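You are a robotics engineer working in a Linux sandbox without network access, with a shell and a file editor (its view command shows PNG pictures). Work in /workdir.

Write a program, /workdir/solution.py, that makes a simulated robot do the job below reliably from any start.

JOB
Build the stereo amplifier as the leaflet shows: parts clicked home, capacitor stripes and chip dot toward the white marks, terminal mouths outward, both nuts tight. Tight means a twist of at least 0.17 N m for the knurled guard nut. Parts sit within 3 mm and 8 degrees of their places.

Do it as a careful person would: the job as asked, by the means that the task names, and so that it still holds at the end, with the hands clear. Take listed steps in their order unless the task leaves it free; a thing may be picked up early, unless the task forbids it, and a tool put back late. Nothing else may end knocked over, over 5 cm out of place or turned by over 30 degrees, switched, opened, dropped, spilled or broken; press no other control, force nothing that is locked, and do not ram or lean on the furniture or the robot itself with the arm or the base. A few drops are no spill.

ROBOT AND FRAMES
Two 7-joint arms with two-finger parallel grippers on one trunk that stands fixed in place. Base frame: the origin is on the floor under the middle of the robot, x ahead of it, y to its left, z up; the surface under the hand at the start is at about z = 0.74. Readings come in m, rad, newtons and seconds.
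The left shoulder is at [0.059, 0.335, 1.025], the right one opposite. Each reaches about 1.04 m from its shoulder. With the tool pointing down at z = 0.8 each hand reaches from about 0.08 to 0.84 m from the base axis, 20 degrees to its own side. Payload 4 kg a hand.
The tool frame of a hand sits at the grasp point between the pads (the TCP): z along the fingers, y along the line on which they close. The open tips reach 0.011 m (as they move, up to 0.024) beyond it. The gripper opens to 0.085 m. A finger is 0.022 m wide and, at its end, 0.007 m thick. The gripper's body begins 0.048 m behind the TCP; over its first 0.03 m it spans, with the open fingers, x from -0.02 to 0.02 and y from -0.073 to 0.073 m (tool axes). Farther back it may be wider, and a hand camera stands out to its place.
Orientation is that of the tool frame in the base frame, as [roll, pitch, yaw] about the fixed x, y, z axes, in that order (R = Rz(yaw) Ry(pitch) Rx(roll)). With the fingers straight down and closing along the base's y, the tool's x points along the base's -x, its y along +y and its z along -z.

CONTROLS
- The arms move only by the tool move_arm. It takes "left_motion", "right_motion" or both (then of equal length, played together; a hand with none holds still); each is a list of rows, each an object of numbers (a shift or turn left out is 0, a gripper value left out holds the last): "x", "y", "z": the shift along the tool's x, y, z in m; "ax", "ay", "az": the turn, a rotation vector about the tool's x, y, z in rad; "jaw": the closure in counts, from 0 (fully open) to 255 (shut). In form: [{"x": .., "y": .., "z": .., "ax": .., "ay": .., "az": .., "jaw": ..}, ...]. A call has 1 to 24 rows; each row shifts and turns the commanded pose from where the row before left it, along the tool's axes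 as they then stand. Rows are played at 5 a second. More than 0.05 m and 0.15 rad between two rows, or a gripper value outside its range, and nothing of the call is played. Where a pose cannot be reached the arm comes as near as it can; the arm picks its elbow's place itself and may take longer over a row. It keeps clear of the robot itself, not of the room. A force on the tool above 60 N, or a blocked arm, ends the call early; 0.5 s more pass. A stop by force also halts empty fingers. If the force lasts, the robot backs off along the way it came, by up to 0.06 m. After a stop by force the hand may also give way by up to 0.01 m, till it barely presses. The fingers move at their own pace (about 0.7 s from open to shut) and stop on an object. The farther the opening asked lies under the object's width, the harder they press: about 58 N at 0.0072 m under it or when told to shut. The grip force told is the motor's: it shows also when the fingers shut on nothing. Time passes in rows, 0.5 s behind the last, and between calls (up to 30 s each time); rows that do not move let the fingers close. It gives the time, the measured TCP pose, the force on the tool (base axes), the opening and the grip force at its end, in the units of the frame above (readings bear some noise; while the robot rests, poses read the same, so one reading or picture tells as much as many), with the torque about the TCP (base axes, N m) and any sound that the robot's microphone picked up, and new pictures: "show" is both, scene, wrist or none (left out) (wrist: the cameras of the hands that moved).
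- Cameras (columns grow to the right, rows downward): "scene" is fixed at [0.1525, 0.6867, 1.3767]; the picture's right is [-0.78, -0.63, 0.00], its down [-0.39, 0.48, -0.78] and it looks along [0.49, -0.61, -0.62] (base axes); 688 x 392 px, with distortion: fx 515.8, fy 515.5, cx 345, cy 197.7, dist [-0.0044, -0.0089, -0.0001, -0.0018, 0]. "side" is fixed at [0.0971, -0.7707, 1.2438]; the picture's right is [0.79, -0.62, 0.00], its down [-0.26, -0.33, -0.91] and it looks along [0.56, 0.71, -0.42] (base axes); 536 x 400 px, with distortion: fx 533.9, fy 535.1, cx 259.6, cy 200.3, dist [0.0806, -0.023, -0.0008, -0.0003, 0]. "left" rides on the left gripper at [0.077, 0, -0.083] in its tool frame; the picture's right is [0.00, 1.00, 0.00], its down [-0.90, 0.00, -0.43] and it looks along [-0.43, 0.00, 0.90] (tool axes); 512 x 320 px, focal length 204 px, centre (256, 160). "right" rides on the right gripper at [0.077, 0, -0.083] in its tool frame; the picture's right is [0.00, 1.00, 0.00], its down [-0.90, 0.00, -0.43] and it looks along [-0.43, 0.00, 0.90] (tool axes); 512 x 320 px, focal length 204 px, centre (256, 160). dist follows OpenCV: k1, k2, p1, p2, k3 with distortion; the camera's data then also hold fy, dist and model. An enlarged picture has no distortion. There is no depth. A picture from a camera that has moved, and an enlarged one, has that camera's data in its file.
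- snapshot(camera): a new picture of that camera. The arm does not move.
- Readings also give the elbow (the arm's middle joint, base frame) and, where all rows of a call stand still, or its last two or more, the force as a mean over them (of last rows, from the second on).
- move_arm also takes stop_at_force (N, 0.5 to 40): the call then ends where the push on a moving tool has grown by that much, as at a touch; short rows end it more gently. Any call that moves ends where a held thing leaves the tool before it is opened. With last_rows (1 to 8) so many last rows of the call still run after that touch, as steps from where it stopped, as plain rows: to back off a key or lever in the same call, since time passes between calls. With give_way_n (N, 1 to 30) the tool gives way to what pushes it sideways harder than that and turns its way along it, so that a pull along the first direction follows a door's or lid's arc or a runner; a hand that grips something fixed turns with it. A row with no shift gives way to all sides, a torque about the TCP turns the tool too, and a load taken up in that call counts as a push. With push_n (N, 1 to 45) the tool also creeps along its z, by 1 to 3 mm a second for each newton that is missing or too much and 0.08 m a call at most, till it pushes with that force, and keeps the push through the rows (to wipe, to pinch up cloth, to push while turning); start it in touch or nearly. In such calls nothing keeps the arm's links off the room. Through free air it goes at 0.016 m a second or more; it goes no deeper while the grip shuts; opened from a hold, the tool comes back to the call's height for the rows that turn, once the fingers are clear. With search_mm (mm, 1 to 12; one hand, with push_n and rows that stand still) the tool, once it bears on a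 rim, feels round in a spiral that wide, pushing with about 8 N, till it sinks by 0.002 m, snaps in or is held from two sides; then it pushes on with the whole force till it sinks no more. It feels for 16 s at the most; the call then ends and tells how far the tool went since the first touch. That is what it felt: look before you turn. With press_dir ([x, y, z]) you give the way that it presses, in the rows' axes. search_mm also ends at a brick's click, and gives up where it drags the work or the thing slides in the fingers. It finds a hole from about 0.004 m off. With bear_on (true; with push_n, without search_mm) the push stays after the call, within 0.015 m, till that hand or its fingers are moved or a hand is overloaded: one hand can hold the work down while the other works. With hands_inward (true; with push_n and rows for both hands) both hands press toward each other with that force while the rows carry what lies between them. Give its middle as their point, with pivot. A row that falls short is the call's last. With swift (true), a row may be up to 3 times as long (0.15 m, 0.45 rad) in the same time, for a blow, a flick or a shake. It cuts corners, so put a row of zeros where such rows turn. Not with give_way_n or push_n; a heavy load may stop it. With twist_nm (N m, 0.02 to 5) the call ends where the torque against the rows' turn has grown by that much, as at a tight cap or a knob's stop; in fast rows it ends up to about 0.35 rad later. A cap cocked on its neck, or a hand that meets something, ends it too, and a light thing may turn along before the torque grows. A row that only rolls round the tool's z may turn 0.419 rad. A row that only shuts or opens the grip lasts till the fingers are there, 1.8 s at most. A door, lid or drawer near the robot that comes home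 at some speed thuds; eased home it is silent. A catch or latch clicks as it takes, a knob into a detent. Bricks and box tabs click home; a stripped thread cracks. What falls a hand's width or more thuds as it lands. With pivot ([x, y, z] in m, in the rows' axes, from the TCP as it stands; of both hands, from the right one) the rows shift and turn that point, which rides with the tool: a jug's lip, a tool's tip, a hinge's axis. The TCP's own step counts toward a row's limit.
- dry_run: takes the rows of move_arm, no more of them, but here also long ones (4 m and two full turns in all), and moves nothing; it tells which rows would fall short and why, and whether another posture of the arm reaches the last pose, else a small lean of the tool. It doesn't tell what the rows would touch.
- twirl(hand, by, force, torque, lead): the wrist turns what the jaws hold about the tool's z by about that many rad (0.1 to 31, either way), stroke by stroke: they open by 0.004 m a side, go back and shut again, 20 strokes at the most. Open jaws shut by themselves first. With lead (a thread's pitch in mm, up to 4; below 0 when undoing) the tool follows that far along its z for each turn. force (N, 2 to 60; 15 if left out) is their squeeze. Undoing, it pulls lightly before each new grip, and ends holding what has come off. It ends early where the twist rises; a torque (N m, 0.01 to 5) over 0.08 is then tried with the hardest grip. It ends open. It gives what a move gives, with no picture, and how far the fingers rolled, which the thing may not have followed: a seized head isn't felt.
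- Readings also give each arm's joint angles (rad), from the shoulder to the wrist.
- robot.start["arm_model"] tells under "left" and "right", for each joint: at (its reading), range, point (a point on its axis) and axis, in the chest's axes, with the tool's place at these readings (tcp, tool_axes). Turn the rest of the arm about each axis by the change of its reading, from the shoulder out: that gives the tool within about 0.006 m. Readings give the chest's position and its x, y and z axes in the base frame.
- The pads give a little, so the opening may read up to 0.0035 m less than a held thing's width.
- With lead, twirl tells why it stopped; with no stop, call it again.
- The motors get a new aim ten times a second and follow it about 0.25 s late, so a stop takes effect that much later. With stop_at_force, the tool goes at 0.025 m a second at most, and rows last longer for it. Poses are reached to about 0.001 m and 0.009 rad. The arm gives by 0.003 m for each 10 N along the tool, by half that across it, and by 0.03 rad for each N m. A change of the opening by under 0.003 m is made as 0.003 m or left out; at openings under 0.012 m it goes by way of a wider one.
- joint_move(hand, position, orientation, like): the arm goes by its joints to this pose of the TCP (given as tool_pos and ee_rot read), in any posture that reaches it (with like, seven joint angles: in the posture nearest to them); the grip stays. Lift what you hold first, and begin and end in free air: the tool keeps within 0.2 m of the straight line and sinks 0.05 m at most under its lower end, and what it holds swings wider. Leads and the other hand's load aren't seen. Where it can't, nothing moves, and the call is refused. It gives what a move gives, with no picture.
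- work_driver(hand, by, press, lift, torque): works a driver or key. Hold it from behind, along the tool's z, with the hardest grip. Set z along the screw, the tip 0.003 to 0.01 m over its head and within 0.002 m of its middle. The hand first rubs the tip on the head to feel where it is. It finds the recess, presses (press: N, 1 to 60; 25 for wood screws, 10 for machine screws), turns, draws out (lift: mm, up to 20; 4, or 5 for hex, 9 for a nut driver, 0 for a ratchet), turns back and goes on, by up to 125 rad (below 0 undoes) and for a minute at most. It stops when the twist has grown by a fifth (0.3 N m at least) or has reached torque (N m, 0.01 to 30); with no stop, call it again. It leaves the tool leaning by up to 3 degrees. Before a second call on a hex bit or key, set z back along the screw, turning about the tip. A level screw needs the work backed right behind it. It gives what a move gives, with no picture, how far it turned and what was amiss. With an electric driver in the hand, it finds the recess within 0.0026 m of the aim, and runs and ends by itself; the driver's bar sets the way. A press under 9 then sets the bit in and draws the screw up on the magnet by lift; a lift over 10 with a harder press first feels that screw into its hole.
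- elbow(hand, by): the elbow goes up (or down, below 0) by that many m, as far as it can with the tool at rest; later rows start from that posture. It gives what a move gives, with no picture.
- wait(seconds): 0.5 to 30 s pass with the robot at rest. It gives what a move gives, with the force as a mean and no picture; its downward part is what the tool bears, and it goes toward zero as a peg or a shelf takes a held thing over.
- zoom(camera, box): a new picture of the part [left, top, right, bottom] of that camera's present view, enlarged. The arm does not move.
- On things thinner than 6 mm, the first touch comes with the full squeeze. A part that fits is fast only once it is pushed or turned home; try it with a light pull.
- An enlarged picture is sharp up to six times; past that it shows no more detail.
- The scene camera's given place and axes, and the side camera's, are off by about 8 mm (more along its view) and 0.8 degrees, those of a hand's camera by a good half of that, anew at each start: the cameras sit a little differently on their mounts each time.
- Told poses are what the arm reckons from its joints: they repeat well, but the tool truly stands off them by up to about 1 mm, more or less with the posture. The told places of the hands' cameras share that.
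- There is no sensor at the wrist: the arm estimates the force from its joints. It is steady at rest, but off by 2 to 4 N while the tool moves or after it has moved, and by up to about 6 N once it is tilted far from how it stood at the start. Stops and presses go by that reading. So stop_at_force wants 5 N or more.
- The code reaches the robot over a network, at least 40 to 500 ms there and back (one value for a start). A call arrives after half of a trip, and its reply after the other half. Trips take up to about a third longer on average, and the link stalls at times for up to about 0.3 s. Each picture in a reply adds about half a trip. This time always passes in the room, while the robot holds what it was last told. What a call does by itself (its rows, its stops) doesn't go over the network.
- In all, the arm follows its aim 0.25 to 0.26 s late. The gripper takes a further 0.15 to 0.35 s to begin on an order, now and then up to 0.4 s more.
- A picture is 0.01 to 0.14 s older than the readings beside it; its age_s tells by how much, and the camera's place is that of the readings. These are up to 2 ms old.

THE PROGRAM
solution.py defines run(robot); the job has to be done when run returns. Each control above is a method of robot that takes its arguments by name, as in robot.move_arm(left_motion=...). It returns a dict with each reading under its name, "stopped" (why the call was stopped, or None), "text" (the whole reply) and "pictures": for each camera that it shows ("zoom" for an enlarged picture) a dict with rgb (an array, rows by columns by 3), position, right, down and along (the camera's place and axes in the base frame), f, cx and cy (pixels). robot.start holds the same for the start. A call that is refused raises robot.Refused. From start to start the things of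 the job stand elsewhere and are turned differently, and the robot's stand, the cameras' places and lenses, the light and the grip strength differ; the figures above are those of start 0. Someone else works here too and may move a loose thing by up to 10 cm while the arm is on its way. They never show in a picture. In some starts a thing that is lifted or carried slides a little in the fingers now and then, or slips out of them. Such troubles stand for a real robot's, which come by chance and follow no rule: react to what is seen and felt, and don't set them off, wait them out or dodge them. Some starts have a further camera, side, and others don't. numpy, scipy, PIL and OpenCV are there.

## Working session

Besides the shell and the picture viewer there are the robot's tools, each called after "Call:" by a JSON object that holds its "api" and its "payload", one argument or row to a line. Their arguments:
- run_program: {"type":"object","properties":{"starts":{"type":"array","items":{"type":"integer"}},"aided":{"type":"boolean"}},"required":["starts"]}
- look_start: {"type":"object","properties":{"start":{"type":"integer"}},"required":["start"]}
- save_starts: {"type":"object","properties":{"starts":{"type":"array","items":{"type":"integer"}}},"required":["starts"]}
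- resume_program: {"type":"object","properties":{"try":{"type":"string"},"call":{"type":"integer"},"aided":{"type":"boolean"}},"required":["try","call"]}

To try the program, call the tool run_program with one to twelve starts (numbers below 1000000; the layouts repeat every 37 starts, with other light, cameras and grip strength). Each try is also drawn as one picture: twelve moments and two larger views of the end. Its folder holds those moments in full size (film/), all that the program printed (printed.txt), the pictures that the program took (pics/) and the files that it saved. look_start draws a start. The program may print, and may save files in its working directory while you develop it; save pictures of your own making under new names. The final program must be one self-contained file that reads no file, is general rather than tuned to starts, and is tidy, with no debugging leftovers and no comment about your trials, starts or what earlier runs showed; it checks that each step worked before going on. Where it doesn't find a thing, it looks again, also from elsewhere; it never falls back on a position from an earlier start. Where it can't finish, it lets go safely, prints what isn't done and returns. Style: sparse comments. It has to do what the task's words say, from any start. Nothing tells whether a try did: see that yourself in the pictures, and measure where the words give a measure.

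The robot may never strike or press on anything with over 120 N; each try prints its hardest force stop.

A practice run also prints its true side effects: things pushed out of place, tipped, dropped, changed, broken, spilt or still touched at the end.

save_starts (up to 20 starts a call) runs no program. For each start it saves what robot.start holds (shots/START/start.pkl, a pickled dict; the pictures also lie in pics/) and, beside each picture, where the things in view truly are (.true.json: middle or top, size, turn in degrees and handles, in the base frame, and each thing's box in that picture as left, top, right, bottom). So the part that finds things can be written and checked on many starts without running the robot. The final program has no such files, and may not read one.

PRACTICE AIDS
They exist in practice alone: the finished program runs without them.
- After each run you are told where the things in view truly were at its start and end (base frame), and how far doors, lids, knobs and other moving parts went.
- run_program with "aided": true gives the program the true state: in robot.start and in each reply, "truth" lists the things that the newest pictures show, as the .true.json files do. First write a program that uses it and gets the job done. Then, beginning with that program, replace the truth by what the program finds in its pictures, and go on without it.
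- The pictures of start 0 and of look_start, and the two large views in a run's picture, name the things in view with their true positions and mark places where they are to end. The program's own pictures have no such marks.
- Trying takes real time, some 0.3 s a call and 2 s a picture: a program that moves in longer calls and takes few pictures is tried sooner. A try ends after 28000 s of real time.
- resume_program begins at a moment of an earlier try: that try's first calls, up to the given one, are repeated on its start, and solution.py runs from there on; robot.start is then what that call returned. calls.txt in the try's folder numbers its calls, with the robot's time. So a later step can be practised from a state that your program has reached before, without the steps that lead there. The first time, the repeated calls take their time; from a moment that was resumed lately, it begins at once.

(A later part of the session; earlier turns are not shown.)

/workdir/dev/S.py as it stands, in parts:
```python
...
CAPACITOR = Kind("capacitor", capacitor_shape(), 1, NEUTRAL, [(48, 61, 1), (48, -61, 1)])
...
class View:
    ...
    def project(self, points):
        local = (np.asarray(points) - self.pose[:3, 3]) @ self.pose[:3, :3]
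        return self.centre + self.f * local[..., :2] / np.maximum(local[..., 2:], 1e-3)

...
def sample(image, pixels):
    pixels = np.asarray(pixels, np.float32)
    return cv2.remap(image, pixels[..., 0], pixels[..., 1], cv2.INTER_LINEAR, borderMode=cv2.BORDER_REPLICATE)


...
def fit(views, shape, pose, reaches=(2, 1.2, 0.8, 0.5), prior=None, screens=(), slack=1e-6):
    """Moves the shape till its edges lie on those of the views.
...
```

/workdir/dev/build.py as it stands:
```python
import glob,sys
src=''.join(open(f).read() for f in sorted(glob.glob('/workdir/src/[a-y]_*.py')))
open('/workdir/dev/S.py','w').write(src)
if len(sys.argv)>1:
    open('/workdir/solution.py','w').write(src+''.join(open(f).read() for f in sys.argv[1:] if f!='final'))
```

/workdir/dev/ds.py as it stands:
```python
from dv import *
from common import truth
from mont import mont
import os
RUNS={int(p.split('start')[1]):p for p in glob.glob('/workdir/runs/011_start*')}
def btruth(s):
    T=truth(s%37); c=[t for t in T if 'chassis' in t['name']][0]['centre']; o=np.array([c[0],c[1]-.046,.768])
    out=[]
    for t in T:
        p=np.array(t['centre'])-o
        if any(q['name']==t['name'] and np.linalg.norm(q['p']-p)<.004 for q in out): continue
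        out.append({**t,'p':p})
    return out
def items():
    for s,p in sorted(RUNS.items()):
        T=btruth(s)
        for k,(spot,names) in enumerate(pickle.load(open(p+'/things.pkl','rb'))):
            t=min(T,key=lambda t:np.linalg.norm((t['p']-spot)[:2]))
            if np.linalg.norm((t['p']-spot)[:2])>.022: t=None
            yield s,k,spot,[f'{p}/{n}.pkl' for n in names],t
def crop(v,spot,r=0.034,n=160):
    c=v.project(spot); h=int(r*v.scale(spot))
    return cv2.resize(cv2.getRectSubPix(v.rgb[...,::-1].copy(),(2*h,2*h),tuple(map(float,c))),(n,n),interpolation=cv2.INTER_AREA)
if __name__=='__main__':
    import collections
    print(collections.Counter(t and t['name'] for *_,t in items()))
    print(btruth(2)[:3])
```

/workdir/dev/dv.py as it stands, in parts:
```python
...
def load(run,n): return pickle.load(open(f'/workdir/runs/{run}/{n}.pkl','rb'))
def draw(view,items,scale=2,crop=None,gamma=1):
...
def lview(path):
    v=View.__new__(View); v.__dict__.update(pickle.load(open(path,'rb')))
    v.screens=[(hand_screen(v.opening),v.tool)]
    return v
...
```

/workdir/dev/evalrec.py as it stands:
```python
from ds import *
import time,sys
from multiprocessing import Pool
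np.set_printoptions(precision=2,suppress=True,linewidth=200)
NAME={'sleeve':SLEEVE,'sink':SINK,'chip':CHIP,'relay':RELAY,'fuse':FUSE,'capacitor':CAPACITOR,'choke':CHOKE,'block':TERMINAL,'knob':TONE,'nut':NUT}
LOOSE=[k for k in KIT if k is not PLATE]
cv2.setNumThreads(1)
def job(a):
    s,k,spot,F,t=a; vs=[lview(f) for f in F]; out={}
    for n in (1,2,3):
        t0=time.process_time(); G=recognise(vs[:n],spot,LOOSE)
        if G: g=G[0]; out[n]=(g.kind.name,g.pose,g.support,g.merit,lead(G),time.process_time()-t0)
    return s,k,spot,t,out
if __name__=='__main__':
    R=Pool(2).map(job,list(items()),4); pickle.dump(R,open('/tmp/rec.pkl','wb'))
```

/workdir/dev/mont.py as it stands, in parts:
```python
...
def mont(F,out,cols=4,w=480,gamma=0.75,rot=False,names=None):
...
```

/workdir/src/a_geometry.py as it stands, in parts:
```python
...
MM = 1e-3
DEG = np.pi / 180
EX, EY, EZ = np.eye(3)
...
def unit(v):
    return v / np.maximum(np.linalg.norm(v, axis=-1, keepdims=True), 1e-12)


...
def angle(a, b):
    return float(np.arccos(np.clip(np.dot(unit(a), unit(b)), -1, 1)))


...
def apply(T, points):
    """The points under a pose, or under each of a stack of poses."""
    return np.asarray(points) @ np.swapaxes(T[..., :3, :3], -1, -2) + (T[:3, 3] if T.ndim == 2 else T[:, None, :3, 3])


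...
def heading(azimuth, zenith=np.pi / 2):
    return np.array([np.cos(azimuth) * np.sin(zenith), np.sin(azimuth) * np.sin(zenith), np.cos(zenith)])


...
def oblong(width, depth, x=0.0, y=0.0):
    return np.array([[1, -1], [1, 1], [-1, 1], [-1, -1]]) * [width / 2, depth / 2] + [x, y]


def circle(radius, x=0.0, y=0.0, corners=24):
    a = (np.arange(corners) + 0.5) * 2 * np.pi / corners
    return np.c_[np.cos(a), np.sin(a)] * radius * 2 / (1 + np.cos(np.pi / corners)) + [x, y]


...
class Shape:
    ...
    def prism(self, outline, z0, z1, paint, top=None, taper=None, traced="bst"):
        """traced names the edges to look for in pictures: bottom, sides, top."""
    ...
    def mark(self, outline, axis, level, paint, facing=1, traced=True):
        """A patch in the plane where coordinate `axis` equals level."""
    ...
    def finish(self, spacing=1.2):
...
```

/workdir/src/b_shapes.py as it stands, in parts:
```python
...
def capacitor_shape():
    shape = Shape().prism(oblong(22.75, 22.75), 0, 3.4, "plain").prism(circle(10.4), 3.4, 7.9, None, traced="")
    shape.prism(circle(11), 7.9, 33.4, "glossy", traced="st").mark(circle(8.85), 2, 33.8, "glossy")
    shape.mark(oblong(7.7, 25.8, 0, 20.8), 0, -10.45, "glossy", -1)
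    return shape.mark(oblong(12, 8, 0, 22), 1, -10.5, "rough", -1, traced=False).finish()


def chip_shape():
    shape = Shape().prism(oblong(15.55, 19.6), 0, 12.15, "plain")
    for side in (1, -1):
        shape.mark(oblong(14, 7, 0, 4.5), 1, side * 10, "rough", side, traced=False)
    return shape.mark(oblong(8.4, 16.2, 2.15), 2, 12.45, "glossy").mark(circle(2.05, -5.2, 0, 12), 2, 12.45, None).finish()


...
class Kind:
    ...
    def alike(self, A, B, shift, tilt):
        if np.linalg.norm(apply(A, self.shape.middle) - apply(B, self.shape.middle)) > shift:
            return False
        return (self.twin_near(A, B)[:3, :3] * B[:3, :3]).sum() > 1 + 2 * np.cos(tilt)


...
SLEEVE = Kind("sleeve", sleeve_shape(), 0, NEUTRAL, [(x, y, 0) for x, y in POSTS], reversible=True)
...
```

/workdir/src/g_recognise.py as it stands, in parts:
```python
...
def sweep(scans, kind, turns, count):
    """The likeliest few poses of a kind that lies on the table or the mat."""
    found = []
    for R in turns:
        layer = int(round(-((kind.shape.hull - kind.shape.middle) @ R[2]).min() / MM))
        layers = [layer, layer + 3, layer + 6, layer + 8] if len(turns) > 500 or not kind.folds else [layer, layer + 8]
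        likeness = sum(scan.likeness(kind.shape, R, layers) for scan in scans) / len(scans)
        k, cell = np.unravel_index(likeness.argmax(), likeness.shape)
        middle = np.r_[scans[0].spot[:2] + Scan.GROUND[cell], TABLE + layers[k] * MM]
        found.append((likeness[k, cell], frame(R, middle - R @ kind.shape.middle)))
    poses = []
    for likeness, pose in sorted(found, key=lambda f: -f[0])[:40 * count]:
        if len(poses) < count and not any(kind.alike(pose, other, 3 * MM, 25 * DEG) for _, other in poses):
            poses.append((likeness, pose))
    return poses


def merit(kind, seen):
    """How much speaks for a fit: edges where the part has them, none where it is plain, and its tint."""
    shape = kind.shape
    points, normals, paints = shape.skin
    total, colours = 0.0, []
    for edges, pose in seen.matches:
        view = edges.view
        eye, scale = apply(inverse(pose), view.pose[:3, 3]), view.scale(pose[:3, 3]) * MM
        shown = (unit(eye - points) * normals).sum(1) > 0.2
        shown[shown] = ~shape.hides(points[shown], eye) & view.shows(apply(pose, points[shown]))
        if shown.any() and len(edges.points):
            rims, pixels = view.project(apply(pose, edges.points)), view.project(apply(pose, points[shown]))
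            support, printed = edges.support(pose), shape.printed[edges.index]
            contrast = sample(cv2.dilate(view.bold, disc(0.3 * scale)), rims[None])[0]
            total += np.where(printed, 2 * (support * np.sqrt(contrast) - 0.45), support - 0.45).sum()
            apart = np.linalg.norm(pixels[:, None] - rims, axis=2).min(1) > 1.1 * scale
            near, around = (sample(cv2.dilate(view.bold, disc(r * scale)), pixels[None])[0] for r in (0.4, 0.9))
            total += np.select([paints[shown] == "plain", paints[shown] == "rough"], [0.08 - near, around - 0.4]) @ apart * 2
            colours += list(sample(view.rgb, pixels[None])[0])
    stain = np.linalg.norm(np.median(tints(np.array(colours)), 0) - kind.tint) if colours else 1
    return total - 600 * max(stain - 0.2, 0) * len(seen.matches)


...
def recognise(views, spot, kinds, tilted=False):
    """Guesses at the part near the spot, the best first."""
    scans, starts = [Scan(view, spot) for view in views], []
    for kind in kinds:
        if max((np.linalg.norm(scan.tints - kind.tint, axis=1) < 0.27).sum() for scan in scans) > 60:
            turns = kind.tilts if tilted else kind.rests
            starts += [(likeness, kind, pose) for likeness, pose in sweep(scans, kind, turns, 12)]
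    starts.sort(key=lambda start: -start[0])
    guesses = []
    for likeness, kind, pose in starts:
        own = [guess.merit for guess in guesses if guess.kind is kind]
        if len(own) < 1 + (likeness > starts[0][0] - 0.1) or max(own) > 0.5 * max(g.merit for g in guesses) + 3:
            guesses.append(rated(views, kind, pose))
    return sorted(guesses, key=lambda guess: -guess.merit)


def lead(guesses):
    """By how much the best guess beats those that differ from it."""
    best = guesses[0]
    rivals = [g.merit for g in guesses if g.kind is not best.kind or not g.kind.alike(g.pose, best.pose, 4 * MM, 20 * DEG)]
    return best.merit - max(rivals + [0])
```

```bash
cd /workdir/dev
cat > q.py <<'EOF'
from evalrec import *
R=pickle.load(open('/tmp/rec.pkl','rb'))
print('cpu',[np.mean([o[n][5] for *_,o in R if n in o]).round(2) for n in (1,2,3)])
for n in (1,2,3):
    good={};bad=[]
    for s,k,spot,t,o in R:
        if not t: continue
        kind=NAME[t['name'].split()[-1]]
        if n not in o: bad.append((s,k,kind.name,'none')); continue
        name,pose,sup,m,ld,_=o[n]; tilt=angle(pose[:3,2],EZ)/DEG
        if kind is SLEEVE: tilt=min(tilt,180-tilt)
        ok=name==kind.name and abs(tilt-t['tilt'])<5 and np.linalg.norm(apply(pose,kind.shape.middle)-t['p'])<.006 and (3 in o and o[3][0]==name and kind.alike(pose,o[3][1],.004,.15))
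        if ok: good.setdefault(name,[]).append((sup,m,ld))
        else: bad.append((s,k,kind.name,t['tilt'],name,round(tilt),'%.2f m%.0f l%.0f'%(sup,m,ld)))
    print('views',n,len(bad))
    if n>1:
        for b in bad: print('  ',*b)
    else: print('  worst bad:',sorted([b for b in bad if len(b)>4],key=lambda b:-float(b[-1].split('l')[1]))[:5])
    print('  ','; '.join(f'{k} {np.min(v,0).round(2)} {np.median(v,0).round(0)[1:]}' for k,v in good.items()))
print('unlabelled')
L=sorted([(o[3][3],s,k,o[3][0],o[3][2],o[1][3] if 1 in o else -99,o[2][3] if 2 in o else -99) for s,k,spot,t,o in R if not t and 3 in o],reverse=True)
print('; '.join('%d.%d %s m%.0f s%.2f (%.0f %.0f)'%(s,k,n,m,sup,m1,m2) for m,s,k,n,sup,m1,m2 in L[:75]))
print('max single-view merit of the rest',sorted([round(l[5]) for l in L[75:]])[-8:])
EOF
python3 q.py
```

```text
cpu [np.float64(0.37), np.float64(0.63), np.float64(0.9)]
views 1 36
  worst bad: [(4, 8, 'chip', 0, 'chip', 2, '0.92 m103 l86'), (27, 9, 'relay', 0, 'relay', 1, '0.93 m82 l55'), (2, 4, 'relay', 0, 'relay', 1, '0.91 m102 l53'), (34, 17, 'sleeve', 0, 'sleeve', 6, '0.83 m77 l44'), (2, 14, 'sleeve', 0, 'sleeve', 6, '0.78 m65 l43')]
   choke [ 0.57 31.28 29.77] [63. 53.]; capacitor [ 0.71 38.66  1.74] [98. 15.]; heat sink [  0.84 160.52 107.08] [236. 179.]; fuse [ 0.78 51.2  19.63] [58. 31.]; chip [  0.72 108.88  90.99] [132. 101.]; sleeve [ 0.71 43.62 25.36] [76. 49.]; terminal [ 0.69 70.47 24.34] [103.  77.]; nut [ 0.74 32.98 17.26] [39. 25.]; tone knob [ 0.72 49.08 23.54] [62. 33.]; relay [  0.85 101.77  41.22] [107.  57.]
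views 2 22
   2 4 relay 0 relay 1 0.91 m93 l71
   4 0 choke 0 tone knob 95 0.45 m3 l3
   4 7 fuse 90 volume knob 91 0.19 m-36 l-36
   4 8 chip 0 volume knob 88 0.38 m-12 l-12
   4 9 relay 0 sleeve 90 0.35 m-27 l-27
   4 19 terminal 78 terminal 101 0.70 m-32 l-32
   5 2 capacitor 76 tone knob 91 0.52 m7 l2
   6 5 nut 53 nut 7 0.38 m-11 l-11
   9 10 capacitor 79 tone knob 86 0.45 m-0 l-0
   14 0 capacitor 91 capacitor 92 0.75 m76 l14
   14 1 relay 0 relay 90 0.86 m-11 l-11
   21 2 relay 29 volume knob 93 0.30 m-20 l-20
   25 6 capacitor 91 capacitor 92 0.81 m65 l1
   25 7 capacitor 73 capacitor 83 0.53 m3 l1
   25 8 relay 0 relay 90 0.90 m4 l0
   26 4 heat sink 10 heat sink 3 0.55 m48 l47
   26 6 capacitor 97 tone knob 98 0.53 m6 l6
   26 19 relay 0 relay 1 0.88 m107 l68
   26 20 capacitor 113 volume knob 93 0.34 m-19 l-19
   27 7 fuse 90 tone knob 90 0.34 m-15 l-15
   27 9 relay 0 relay 179 0.90 m2 l2
   27 15 tone knob 30 sleeve 90 0.70 m20 l20
   choke [ 0.7  41.96  5.96] [61. 57.]; capacitor [ 0.58 26.04  0.06] [74. 16.]; heat sink [ 0.56 44.91 44.91] [228. 205.]; fuse [ 0.69 27.94 23.39] [58. 30.]; chip [ 0.8  88.23 28.54] [121.  96.]; sleeve [ 0.61 25.93 20.85] [73. 73.]; terminal [ 0.78 64.39 22.03] [107.  77.]; nut [ 0.74 34.05 19.87] [37. 31.]; tone knob [ 0.72 48.1  25.08] [59. 34.]; relay [ 0.83 68.39 15.57] [98. 70.]
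views 3 15
   2 4 relay 0 relay 179 0.89 m5 l5
   4 0 choke 0 tone knob 89 0.44 m-6 l-6
   4 8 chip 0 tone knob 92 0.37 m-18 l-18
   4 19 terminal 78 terminal 99 0.65 m-29 l-29
   5 2 capacitor 76 tone knob 91 0.41 m-7 l-7
   6 5 nut 53 nut 7 0.41 m-8 l-8
   9 9 capacitor 79 capacitor 88 0.53 m-10 l-10
   9 10 capacitor 79 tone knob 87 0.49 m7 l7
   21 2 relay 29 relay 6 0.42 m-14 l-14
   25 7 capacitor 73 volume knob 92 0.43 m-5 l-5
   26 6 capacitor 97 tone knob 97 0.58 m13 l13
   26 19 relay 0 relay 90 0.89 m-2 l-2
   26 20 capacitor 113 tone knob 173 0.34 m-15 l-15
   27 9 relay 0 relay 90 0.90 m-9 l-9
   27 15 tone knob 30 sleeve 90 0.75 m29 l19
   choke [ 0.74 47.47 19.87] [60. 57.]; capacitor [ 0.73 63.3   0.86] [76. 20.]; heat sink [ 0.55 43.14 43.14] [228. 202.]; fuse [ 0.76 40.96  9.78] [58. 32.]; chip [ 0.79 85.89 38.57] [121.  94.]; sleeve [ 0.78 44.1  44.1 ] [72. 72.]; terminal [ 0.8  61.68 24.39] [106.  77.]; nut [ 0.67 25.44 16.88] [37. 27.]; tone knob [ 0.78 56.27 30.67] [60. 35.]; relay [ 0.81 80.94 39.69] [100.  72.]
unlabelled
2.20 volume knob m93 s0.80 (92 91); 10.4 volume knob m91 s0.78 (89 93); 9.21 volume knob m90 s0.78 (83 91); 34.19 volume knob m89 s0.78 (49 94); 21.16 volume knob m89 s0.78 (88 89); 4.18 volume knob m88 s0.77 (80 81); 27.20 volume knob m87 s0.76 (74 86); 26.7 volume knob m87 s0.76 (85 88); 25.24 volume knob m87 s0.75 (86 91); 34.18 volume knob m85 s0.76 (80 86); 6.23 volume knob m82 s0.75 (82 83); 6.2 volume knob m82 s0.74 (88 82); 5.11 volume knob m78 s0.72 (71 77); 5.12 volume knob m76 s0.73 (76 78); 14.17 volume knob m76 s0.72 (43 70); 34.8 heat sink m73 s0.62 (-295 43); 14.16 volume knob m70 s0.68 (75 72); 10.12 tone knob m69 s0.85 (76 73); 25.20 tone knob m68 s0.85 (70 68); 4.11 tone knob m66 s0.83 (77 67); 27.18 tone knob m64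 s0.83 (69 66); 5.10 tone knob m64 s0.83 (49 56); 2.16 tone knob m63 s0.83 (71 66); 2.2 capacitor m62 s0.77 (82 25); 26.11 tone knob m62 s0.82 (52 61); 9.23 tone knob m61 s0.79 (59 58); 34.23 tone knob m60 s0.81 (64 60); 6.6 tone knob m57 s0.78 (70 60); 14.13 tone knob m53 s0.77 (45 51); 25.14 nut m42 s0.85 (35 41); 9.13 nut m41 s0.83 (37 41); 21.9 nut m40 s0.83 (41 43); 26.10 nut m39 s0.81 (41 40); 34.15 nut m39 s0.81 (40 42); 27.14 nut m39 s0.82 (-16 37); 6.9 nut m38 s0.81 (36 35); 4.12 nut m38 s0.82 (41 41); 10.3 nut m38 s0.81 (41 42); 21.13 tone knob m36 s0.73 (37 28); 2.25 nut m35 s0.78 (36 35); 5.17 nut m34 s0.77 (30 35); 21.12 sleeve m19 s0.42 (1 -5); 6.17 sleeve m19 s0.42 (33 13); 2.22 sleeve m18 s0.48 (30 21); 14.2 heat sink m11 s0.49 (53 46); 27.19 sleeve m10 s0.36 (28 21); 10.9 sleeve m10 s0.35 (26 -5); 25.23 sleeve m10 s0.39 (10 8); 34.12 sleeve m6 s0.39 (-13 4); 10.11 sleeve m5 s0.36 (25 -4); 4.22 sleeve m5 s0.38 (29 3); 34.5 sleeve m4 s0.40 (17 0); 9.24 chip m3 s0.35 (53 -1); 25.16 choke m3 s0.25 (15 2); 14.12 nut m2 s0.49 (36 13); 27.0 sleeve m1 s0.33 (-188 -197); 2.7 tone knob m1 s0.48 (59 7); 6.0 chip m1 s0.43 (-8 -0); 26.13 choke m0 s0.26 (-5 5); 25.5 tone knob m-0 s0.45 (32 -13); 10.10 sleeve m-1 s0.38 (17 -6); 25.27 sleeve m-2 s0.17 (4 -7); 14.23 choke m-2 s0.25 (-1 5); 26.21 sleeve m-2 s0.38 (27 -3); 10.14 sleeve m-2 s0.20 (11 -4); 2.24 sleeve m-2 s0.37 (-5 1); 21.20 sleeve m-3 s0.39 (-0 -6); 25.11 sleeve m-3 s0.34 (21 -21); 25.21 sleeve m-4 s0.38 (19 -1); 9.19 choke m-4 s0.32 (25 6); 4.16 volume knob m-4 s0.34 (22 9); 2.1 sleeve m-4 s0.27 (-4 10); 4.4 sleeve m-5 s0.25 (-16 -21); 6.21 sleeve m-5 s0.23 (-3 -4); 4.20 choke m-7 s0.32 (5 -8)
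max single-view merit of the rest [26, 27, 29, 32, 37, 37, 43, 67]
```

```bash
cd /workdir; python3 - <<'EOF'
g=open('src/g_recognise.py').read()
g=g.replace('''        layers = [layer, layer + 3, layer + 6, layer + 8] if len(turns) > 500 or not kind.folds else [layer, layer + 8]
''','''        layers = layer + np.array([-1, 1, 4, 7, 9])
''')
g=g.replace('''        own = [guess.merit for guess in guesses if guess.kind is kind]
        if len(own) < 1 + (likeness > starts[0][0] - 0.1) or max(own) > 0.5 * max(g.merit for g in guesses) + 3:
''','''        own = [guess.support for guess in guesses if guess.kind is kind]
        if len(own) < 1 + 2 * (likeness > starts[0][0] - 0.08) or max(own) > max(0.6, *(g.support - 0.1 for g in guesses)):
''')
g=g.replace('''            total += np.select([paints[shown] == "plain", paints[shown] == "rough"], [0.08 - near, around - 0.4]) @ apart * 2
            colours += list(sample(view.rgb, pixels[None])[0])
''','''            own = sample(view.rgb, pixels[None])[0]
            pale = np.clip(own.mean(1) / (np.median(own.mean(1)) + 3) - 1.3, 0, 1)
            evidence = {"plain": 0.08 - near, "rough": around - 0.4, "pale": pale - 0.4, "dark": 0.05 - 0.5 * pale}
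            total += 2 * apart @ np.select([paints[shown] == paint for paint in evidence], list(evidence.values()))
            colours += list(own)
''')
open('src/g_recognise.py','w').write(g)
b=open('src/b_shapes.py').read()
old=b[b.index('    shape.prism(circle(11), 7.9'):b.index('def chip_shape')]
b=b.replace(old,'''    shape.prism(circle(11), 7.9, 33.4, "dark", "glossy", traced="st").mark(circle(8.85), 2, 33.8, "glossy")
    for normal in (heading(159.7 * DEG), heading(200.3 * DEG)):
        shape.lines.append(((11.1 * normal + 8 * EZ) * MM, (11.1 * normal + 33 * EZ) * MM, normal, normal, False))
    shape.mark(oblong(7.7, 25.8, 0, 20.8), 0, -10.5, "pale", -1, traced=False)
    shape.mark(oblong(17, 10, 0, 22), 1, -9, "glossy", -1, traced=False)
    return shape.mark(oblong(11, 8, 0, 22), 1, -10.5, "rough", -1, traced=False).finish()


''')
open('src/b_shapes.py','w').write(b)
EOF
cd dev; python3 build.py; cat > q2.py <<'EOF'
from evalrec import *
def job(a):
    s,k,spot,F,t=a; vs=[lview(f) for f in F]; kind=NAME[t['name'].split()[-1]]; txt=f"{s}.{k} {kind.name} t{t['tilt']}:"; ims=[]
    for n in (2,3):
        t0=time.process_time(); G=recognise(vs[:n],spot,[kind]); w=''
        if G[0].support<.68 or G[0].merit<35: G=sorted(G+recognise(vs[:n],spot,[kind],True),key=lambda g:-g.merit); w='W'
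        g=G[0]; txt+=' | %s tilt %.0f s%.2f m%.0f l%.0f %.1fs'%(w,angle(g.pose[:3,2],EZ)/DEG,g.support,g.merit,lead(G),time.process_time()-t0)
    return txt,[draw(v,[(kind.shape,g.pose)],2,(apply(g.pose,kind.shape.middle),kind.shape.radius*1.3),.7) for v in vs] if w or lead(G)<15 else []
if __name__=='__main__':
    I=[i for i in items() if i[4] and (i[4]['tilt'] not in (0,90,91,180) or i[:2] in ((2,4),(4,0),(4,8),(4,7),(26,19),(27,9),(14,0),(25,6),(4,2),(10,21),(6,12)))]
    R=Pool(2).map(job,I,1); ims=[]
    for t,i in R: print(t); ims+=i
    mont(ims,'/tmp/a.png',9,170,gamma=1)
EOF
export OMP_NUM_THREADS=1 OPENBLAS_NUM_THREADS=1; time python3 q2.py
```

```text
2.4 relay t0: |  tilt 1 s0.91 m93 l84 0.3s |  tilt 1 s0.89 m90 l73 0.4s
2.11 fuse t116: |  tilt 116 s0.79 m55 l55 0.3s |  tilt 116 s0.81 m53 l53 0.4s
4.0 choke t0: |  tilt 1 s0.77 m51 l51 0.3s |  tilt 1 s0.79 m54 l54 0.4s
4.2 capacitor t91: |  tilt 91 s0.73 m75 l22 0.5s |  tilt 92 s0.75 m73 l20 0.6s
4.7 fuse t90: | W tilt 34 s0.48 m-9 l-9 1.0s |  tilt 89 s0.87 m59 l34 0.4s
4.8 chip t0: |  tilt 1 s0.86 m115 l86 0.4s |  tilt 1 s0.84 m115 l92 0.4s
4.19 terminal t78: |  tilt 78 s0.87 m99 l87 0.4s |  tilt 79 s0.88 m104 l89 0.5s
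5.2 capacitor t76: | W tilt 75 s0.78 m79 l12 1.7s | W tilt 75 s0.76 m70 l7 2.1s
6.5 nut t53: | W tilt 53 s0.78 m40 l33 0.5s | W tilt 53 s0.76 m37 l29 0.6s
6.12 capacitor t91: |  tilt 91 s0.80 m85 l18 0.6s |  tilt 91 s0.79 m79 l14 0.7s
9.5 heat sink t9: | W tilt 9 s0.90 m192 l192 2.8s | W tilt 9 s0.89 m202 l202 3.7s
9.9 capacitor t79: | W tilt 80 s0.76 m68 l16 2.0s | W tilt 80 s0.76 m64 l12 2.7s
9.10 capacitor t79: | W tilt 78 s0.72 m60 l17 1.6s | W tilt 78 s0.76 m71 l18 2.1s
10.21 capacitor t91: |  tilt 91 s0.81 m82 l10 0.5s |  tilt 91 s0.83 m83 l17 0.6s
14.0 capacitor t91: |  tilt 91 s0.79 m88 l37 0.4s |  tilt 91 s0.80 m84 l32 0.6s
21.2 relay t29: | W tilt 29 s0.89 m117 l114 1.0s | W tilt 29 s0.89 m104 l101 1.2s
25.6 capacitor t91: |  tilt 92 s0.81 m39 l0 0.5s |  tilt 92 s0.68 m38 l1 0.6s
25.7 capacitor t73: | W tilt 73 s0.79 m75 l14 1.6s | W tilt 73 s0.77 m74 l11 2.1s
26.4 heat sink t10: |  tilt 10 s0.93 m226 l226 0.8s |  tilt 9 s0.83 m184 l184 1.3s
26.6 capacitor t97: | W tilt 98 s0.79 m58 l23 1.6s | W tilt 98 s0.78 m44 l24 2.3s
26.19 relay t0: |  tilt 1 s0.88 m107 l73 0.4s |  tilt 1 s0.89 m108 l76 0.4s
26.20 capacitor t113: | W tilt 113 s0.83 m72 l20 1.5s | W tilt 112 s0.82 m83 l23 2.2s
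27.9 relay t0: |  tilt 1 s0.90 m91 l53 0.3s |  tilt 0 s0.90 m95 l79 0.4s
27.15 tone knob t30: | W tilt 30 s0.76 m55 l34 0.6s | W tilt 30 s0.78 m58 l37 0.8s
real	0m36.171s
user	0m50.037s
sys	0m0.545s
```

View /tmp/a.png

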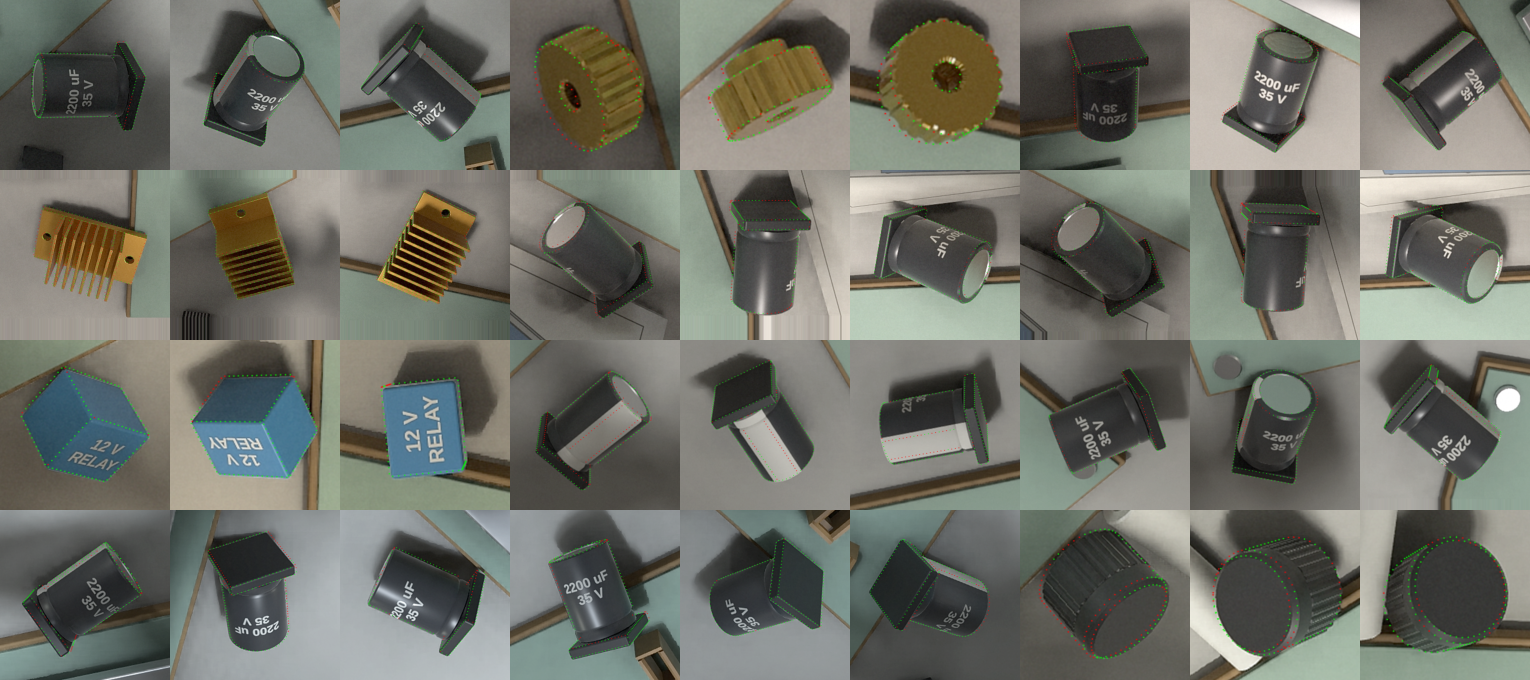

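```bash
cd /workdir/dev; export OMP_NUM_THREADS=1 OPENBLAS_NUM_THREADS=1; cat > q2.py <<'EOF'
from evalrec import *
ims=[];names=[]
for s,k,spot,F,t in items():
    if (s,k) in ((25,6),(10,21),(9,10),(14,0),(6,15),(26,6)):
        vs=[lview(f) for f in F]; G=recognise(vs,spot,[CAPACITOR],t['tilt']!=91); g=G[0]
        f=fit(vs,CAPACITOR.shape,g.pose,(.5,.5),slack=.3*MM)
        a,z=np.meshgrid(np.arange(360)*DEG,np.arange(36,0,-.2)); n=np.stack([np.cos(a),np.sin(a),0*a],-1); P=(n*11+z[...,None]*EZ)*MM
        out=np.zeros(P.shape,np.uint8)+np.uint8([80,0,0]); best=np.full(a.shape,.1)
        for e,T in f.matches:
            W=P@T[:3,:3].T+T[:3,3]; c=(unit(e.view.pose[:3,3]-W)*(n@T[:3,:3].T)).sum(-1); m=c>best
            im=sample(e.view.rgb,e.view.project(W))[...,::-1]; out[m]=im[m]; best[m]=c[m]
        for d in range(0,360,30): out[-8:,d]=(0,255,255)
        ims.append(out); names.append(f'{s}.{k}')
mont(ims,'/tmp/a.png',3,504,names=names)
EOF
python3 q2.py
```

```text
(no output)
```

View /tmp/a.png

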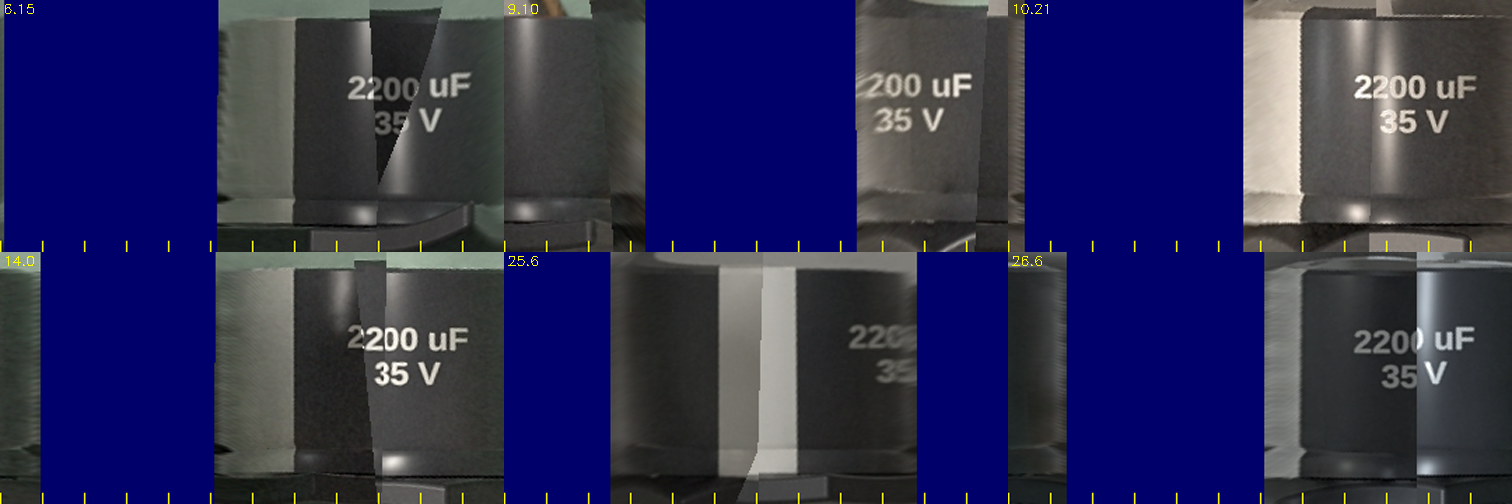

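```bash
cd /workdir; python3 - <<'EOF'
b=open('src/b_shapes.py').read()
b=b.replace("(heading(159.7 * DEG), heading(200.3 * DEG))","(heading(151.5 * DEG), heading(208.5 * DEG))")
b=b.replace("oblong(7.7, 25.8, 0, 20.8), 0, -10.5","oblong(10.5, 25.8, 0, 20.8), 0, -10.5")
b=b.replace('''    shape.mark(oblong(17, 10, 0, 22), 1, -9, "glossy", -1, traced=False)
    return shape.mark(oblong(11, 8, 0, 22), 1, -10.5, "rough", -1, traced=False).finish()''','''    shape.mark(oblong(6, 9, -7, 21.3), 0, 9, "glossy", traced=False)
    return shape.mark(oblong(12, 9, 3, 21.3), 1, -9.5, "rough", -1, traced=False).finish()''')
open('src/b_shapes.py','w').write(b)
EOF
cd dev; python3 build.py; export OMP_NUM_THREADS=1 OPENBLAS_NUM_THREADS=1; cat > q2.py <<'EOF'
from evalrec import *
def job(a):
    s,k,spot,F,t=a; vs=[lview(f) for f in F]; kind=CAPACITOR; txt=f"{s}.{k}:"
    for n in (2,3):
        G=recognise(vs[:n],spot,[kind]); w=''
        if G[0].support<.68 or G[0].merit<35: G=sorted(G+recognise(vs[:n],spot,[kind],True),key=lambda g:-g.merit); w='W'
        g=G[0]; txt+=' %ss%.2f m%.0f l%.0f x%.1f'%(w,g.support,g.merit,lead(G),g.pose[2,0])
    return txt
if __name__=='__main__':
    print(' | '.join(Pool(2).map(job,[i for i in items() if i[4] and 'capac' in i[4]['name']],1)))
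EOF
python3 q2.py
```

```text
2.3: s0.76 m79 l31 x-0.0 s0.77 m83 l39 x-0.0 | 2.8: s0.81 m81 l33 x-0.0 s0.82 m103 l42 x-0.0 | 2.9: s0.78 m102 l49 x-0.0 s0.77 m80 l45 x-0.0 | 4.2: s0.77 m136 l74 x-0.0 s0.78 m120 l61 x-0.0 | 4.3: s0.80 m100 l32 x-0.0 s0.80 m103 l45 x-0.0 | 5.0: s0.83 m128 l61 x-0.0 s0.83 m124 l53 x-0.0 | 5.2: Ws0.81 m99 l31 x-0.0 Ws0.84 m99 l34 x-0.0 | 6.12: s0.81 m118 l50 x-0.0 s0.83 m113 l45 x-0.0 | 6.15: s0.88 m95 l41 x-0.0 s0.86 m104 l53 x-0.0 | 9.2: s0.82 m106 l84 x-0.0 s0.78 m91 l64 x-0.0 | 9.9: Ws0.76 m67 l33 x1.0 Ws0.76 m71 l29 x1.0 | 9.10: Ws0.72 m63 l32 x1.0 Ws0.76 m78 l32 x1.0 | 10.20: s0.87 m135 l62 x-0.0 s0.85 m100 l55 x-0.0 | 10.21: s0.88 m134 l59 x-0.0 s0.87 m127 l59 x-0.0 | 14.0: s0.82 m122 l68 x-0.0 s0.82 m123 l69 x-0.0 | 14.7: s0.81 m68 l42 x-0.0 s0.79 m83 l40 x-0.0 | 21.1: s0.84 m122 l55 x-0.0 s0.84 m114 l53 x-0.0 | 21.6: s0.85 m105 l41 x-0.0 s0.85 m108 l43 x-0.0 | 25.6: s0.83 m115 l64 x-1.0 s0.83 m134 l97 x-1.0 | 25.7: Ws0.82 m106 l44 x0.0 Ws0.82 m113 l47 x-0.0 | 26.6: s0.74 m74 l74 x0.3 s0.78 m67 l67 x0.3 | 26.20: Ws0.85 m94 l42 x0.2 Ws0.84 m112 l50 x0.2 | 27.3: s0.78 m83 l50 x-0.0 s0.81 m90 l53 x-0.0 | 27.8: s0.82 m127 l44 x0.0 s0.86 m132 l53 x-0.0 | 34.3: s0.83 m110 l50 x-0.0 s0.83 m107 l52 x-0.0 | 34.11: s0.86 m102 l64 x-0.0 s0.82 m89 l51 x-0.0
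```

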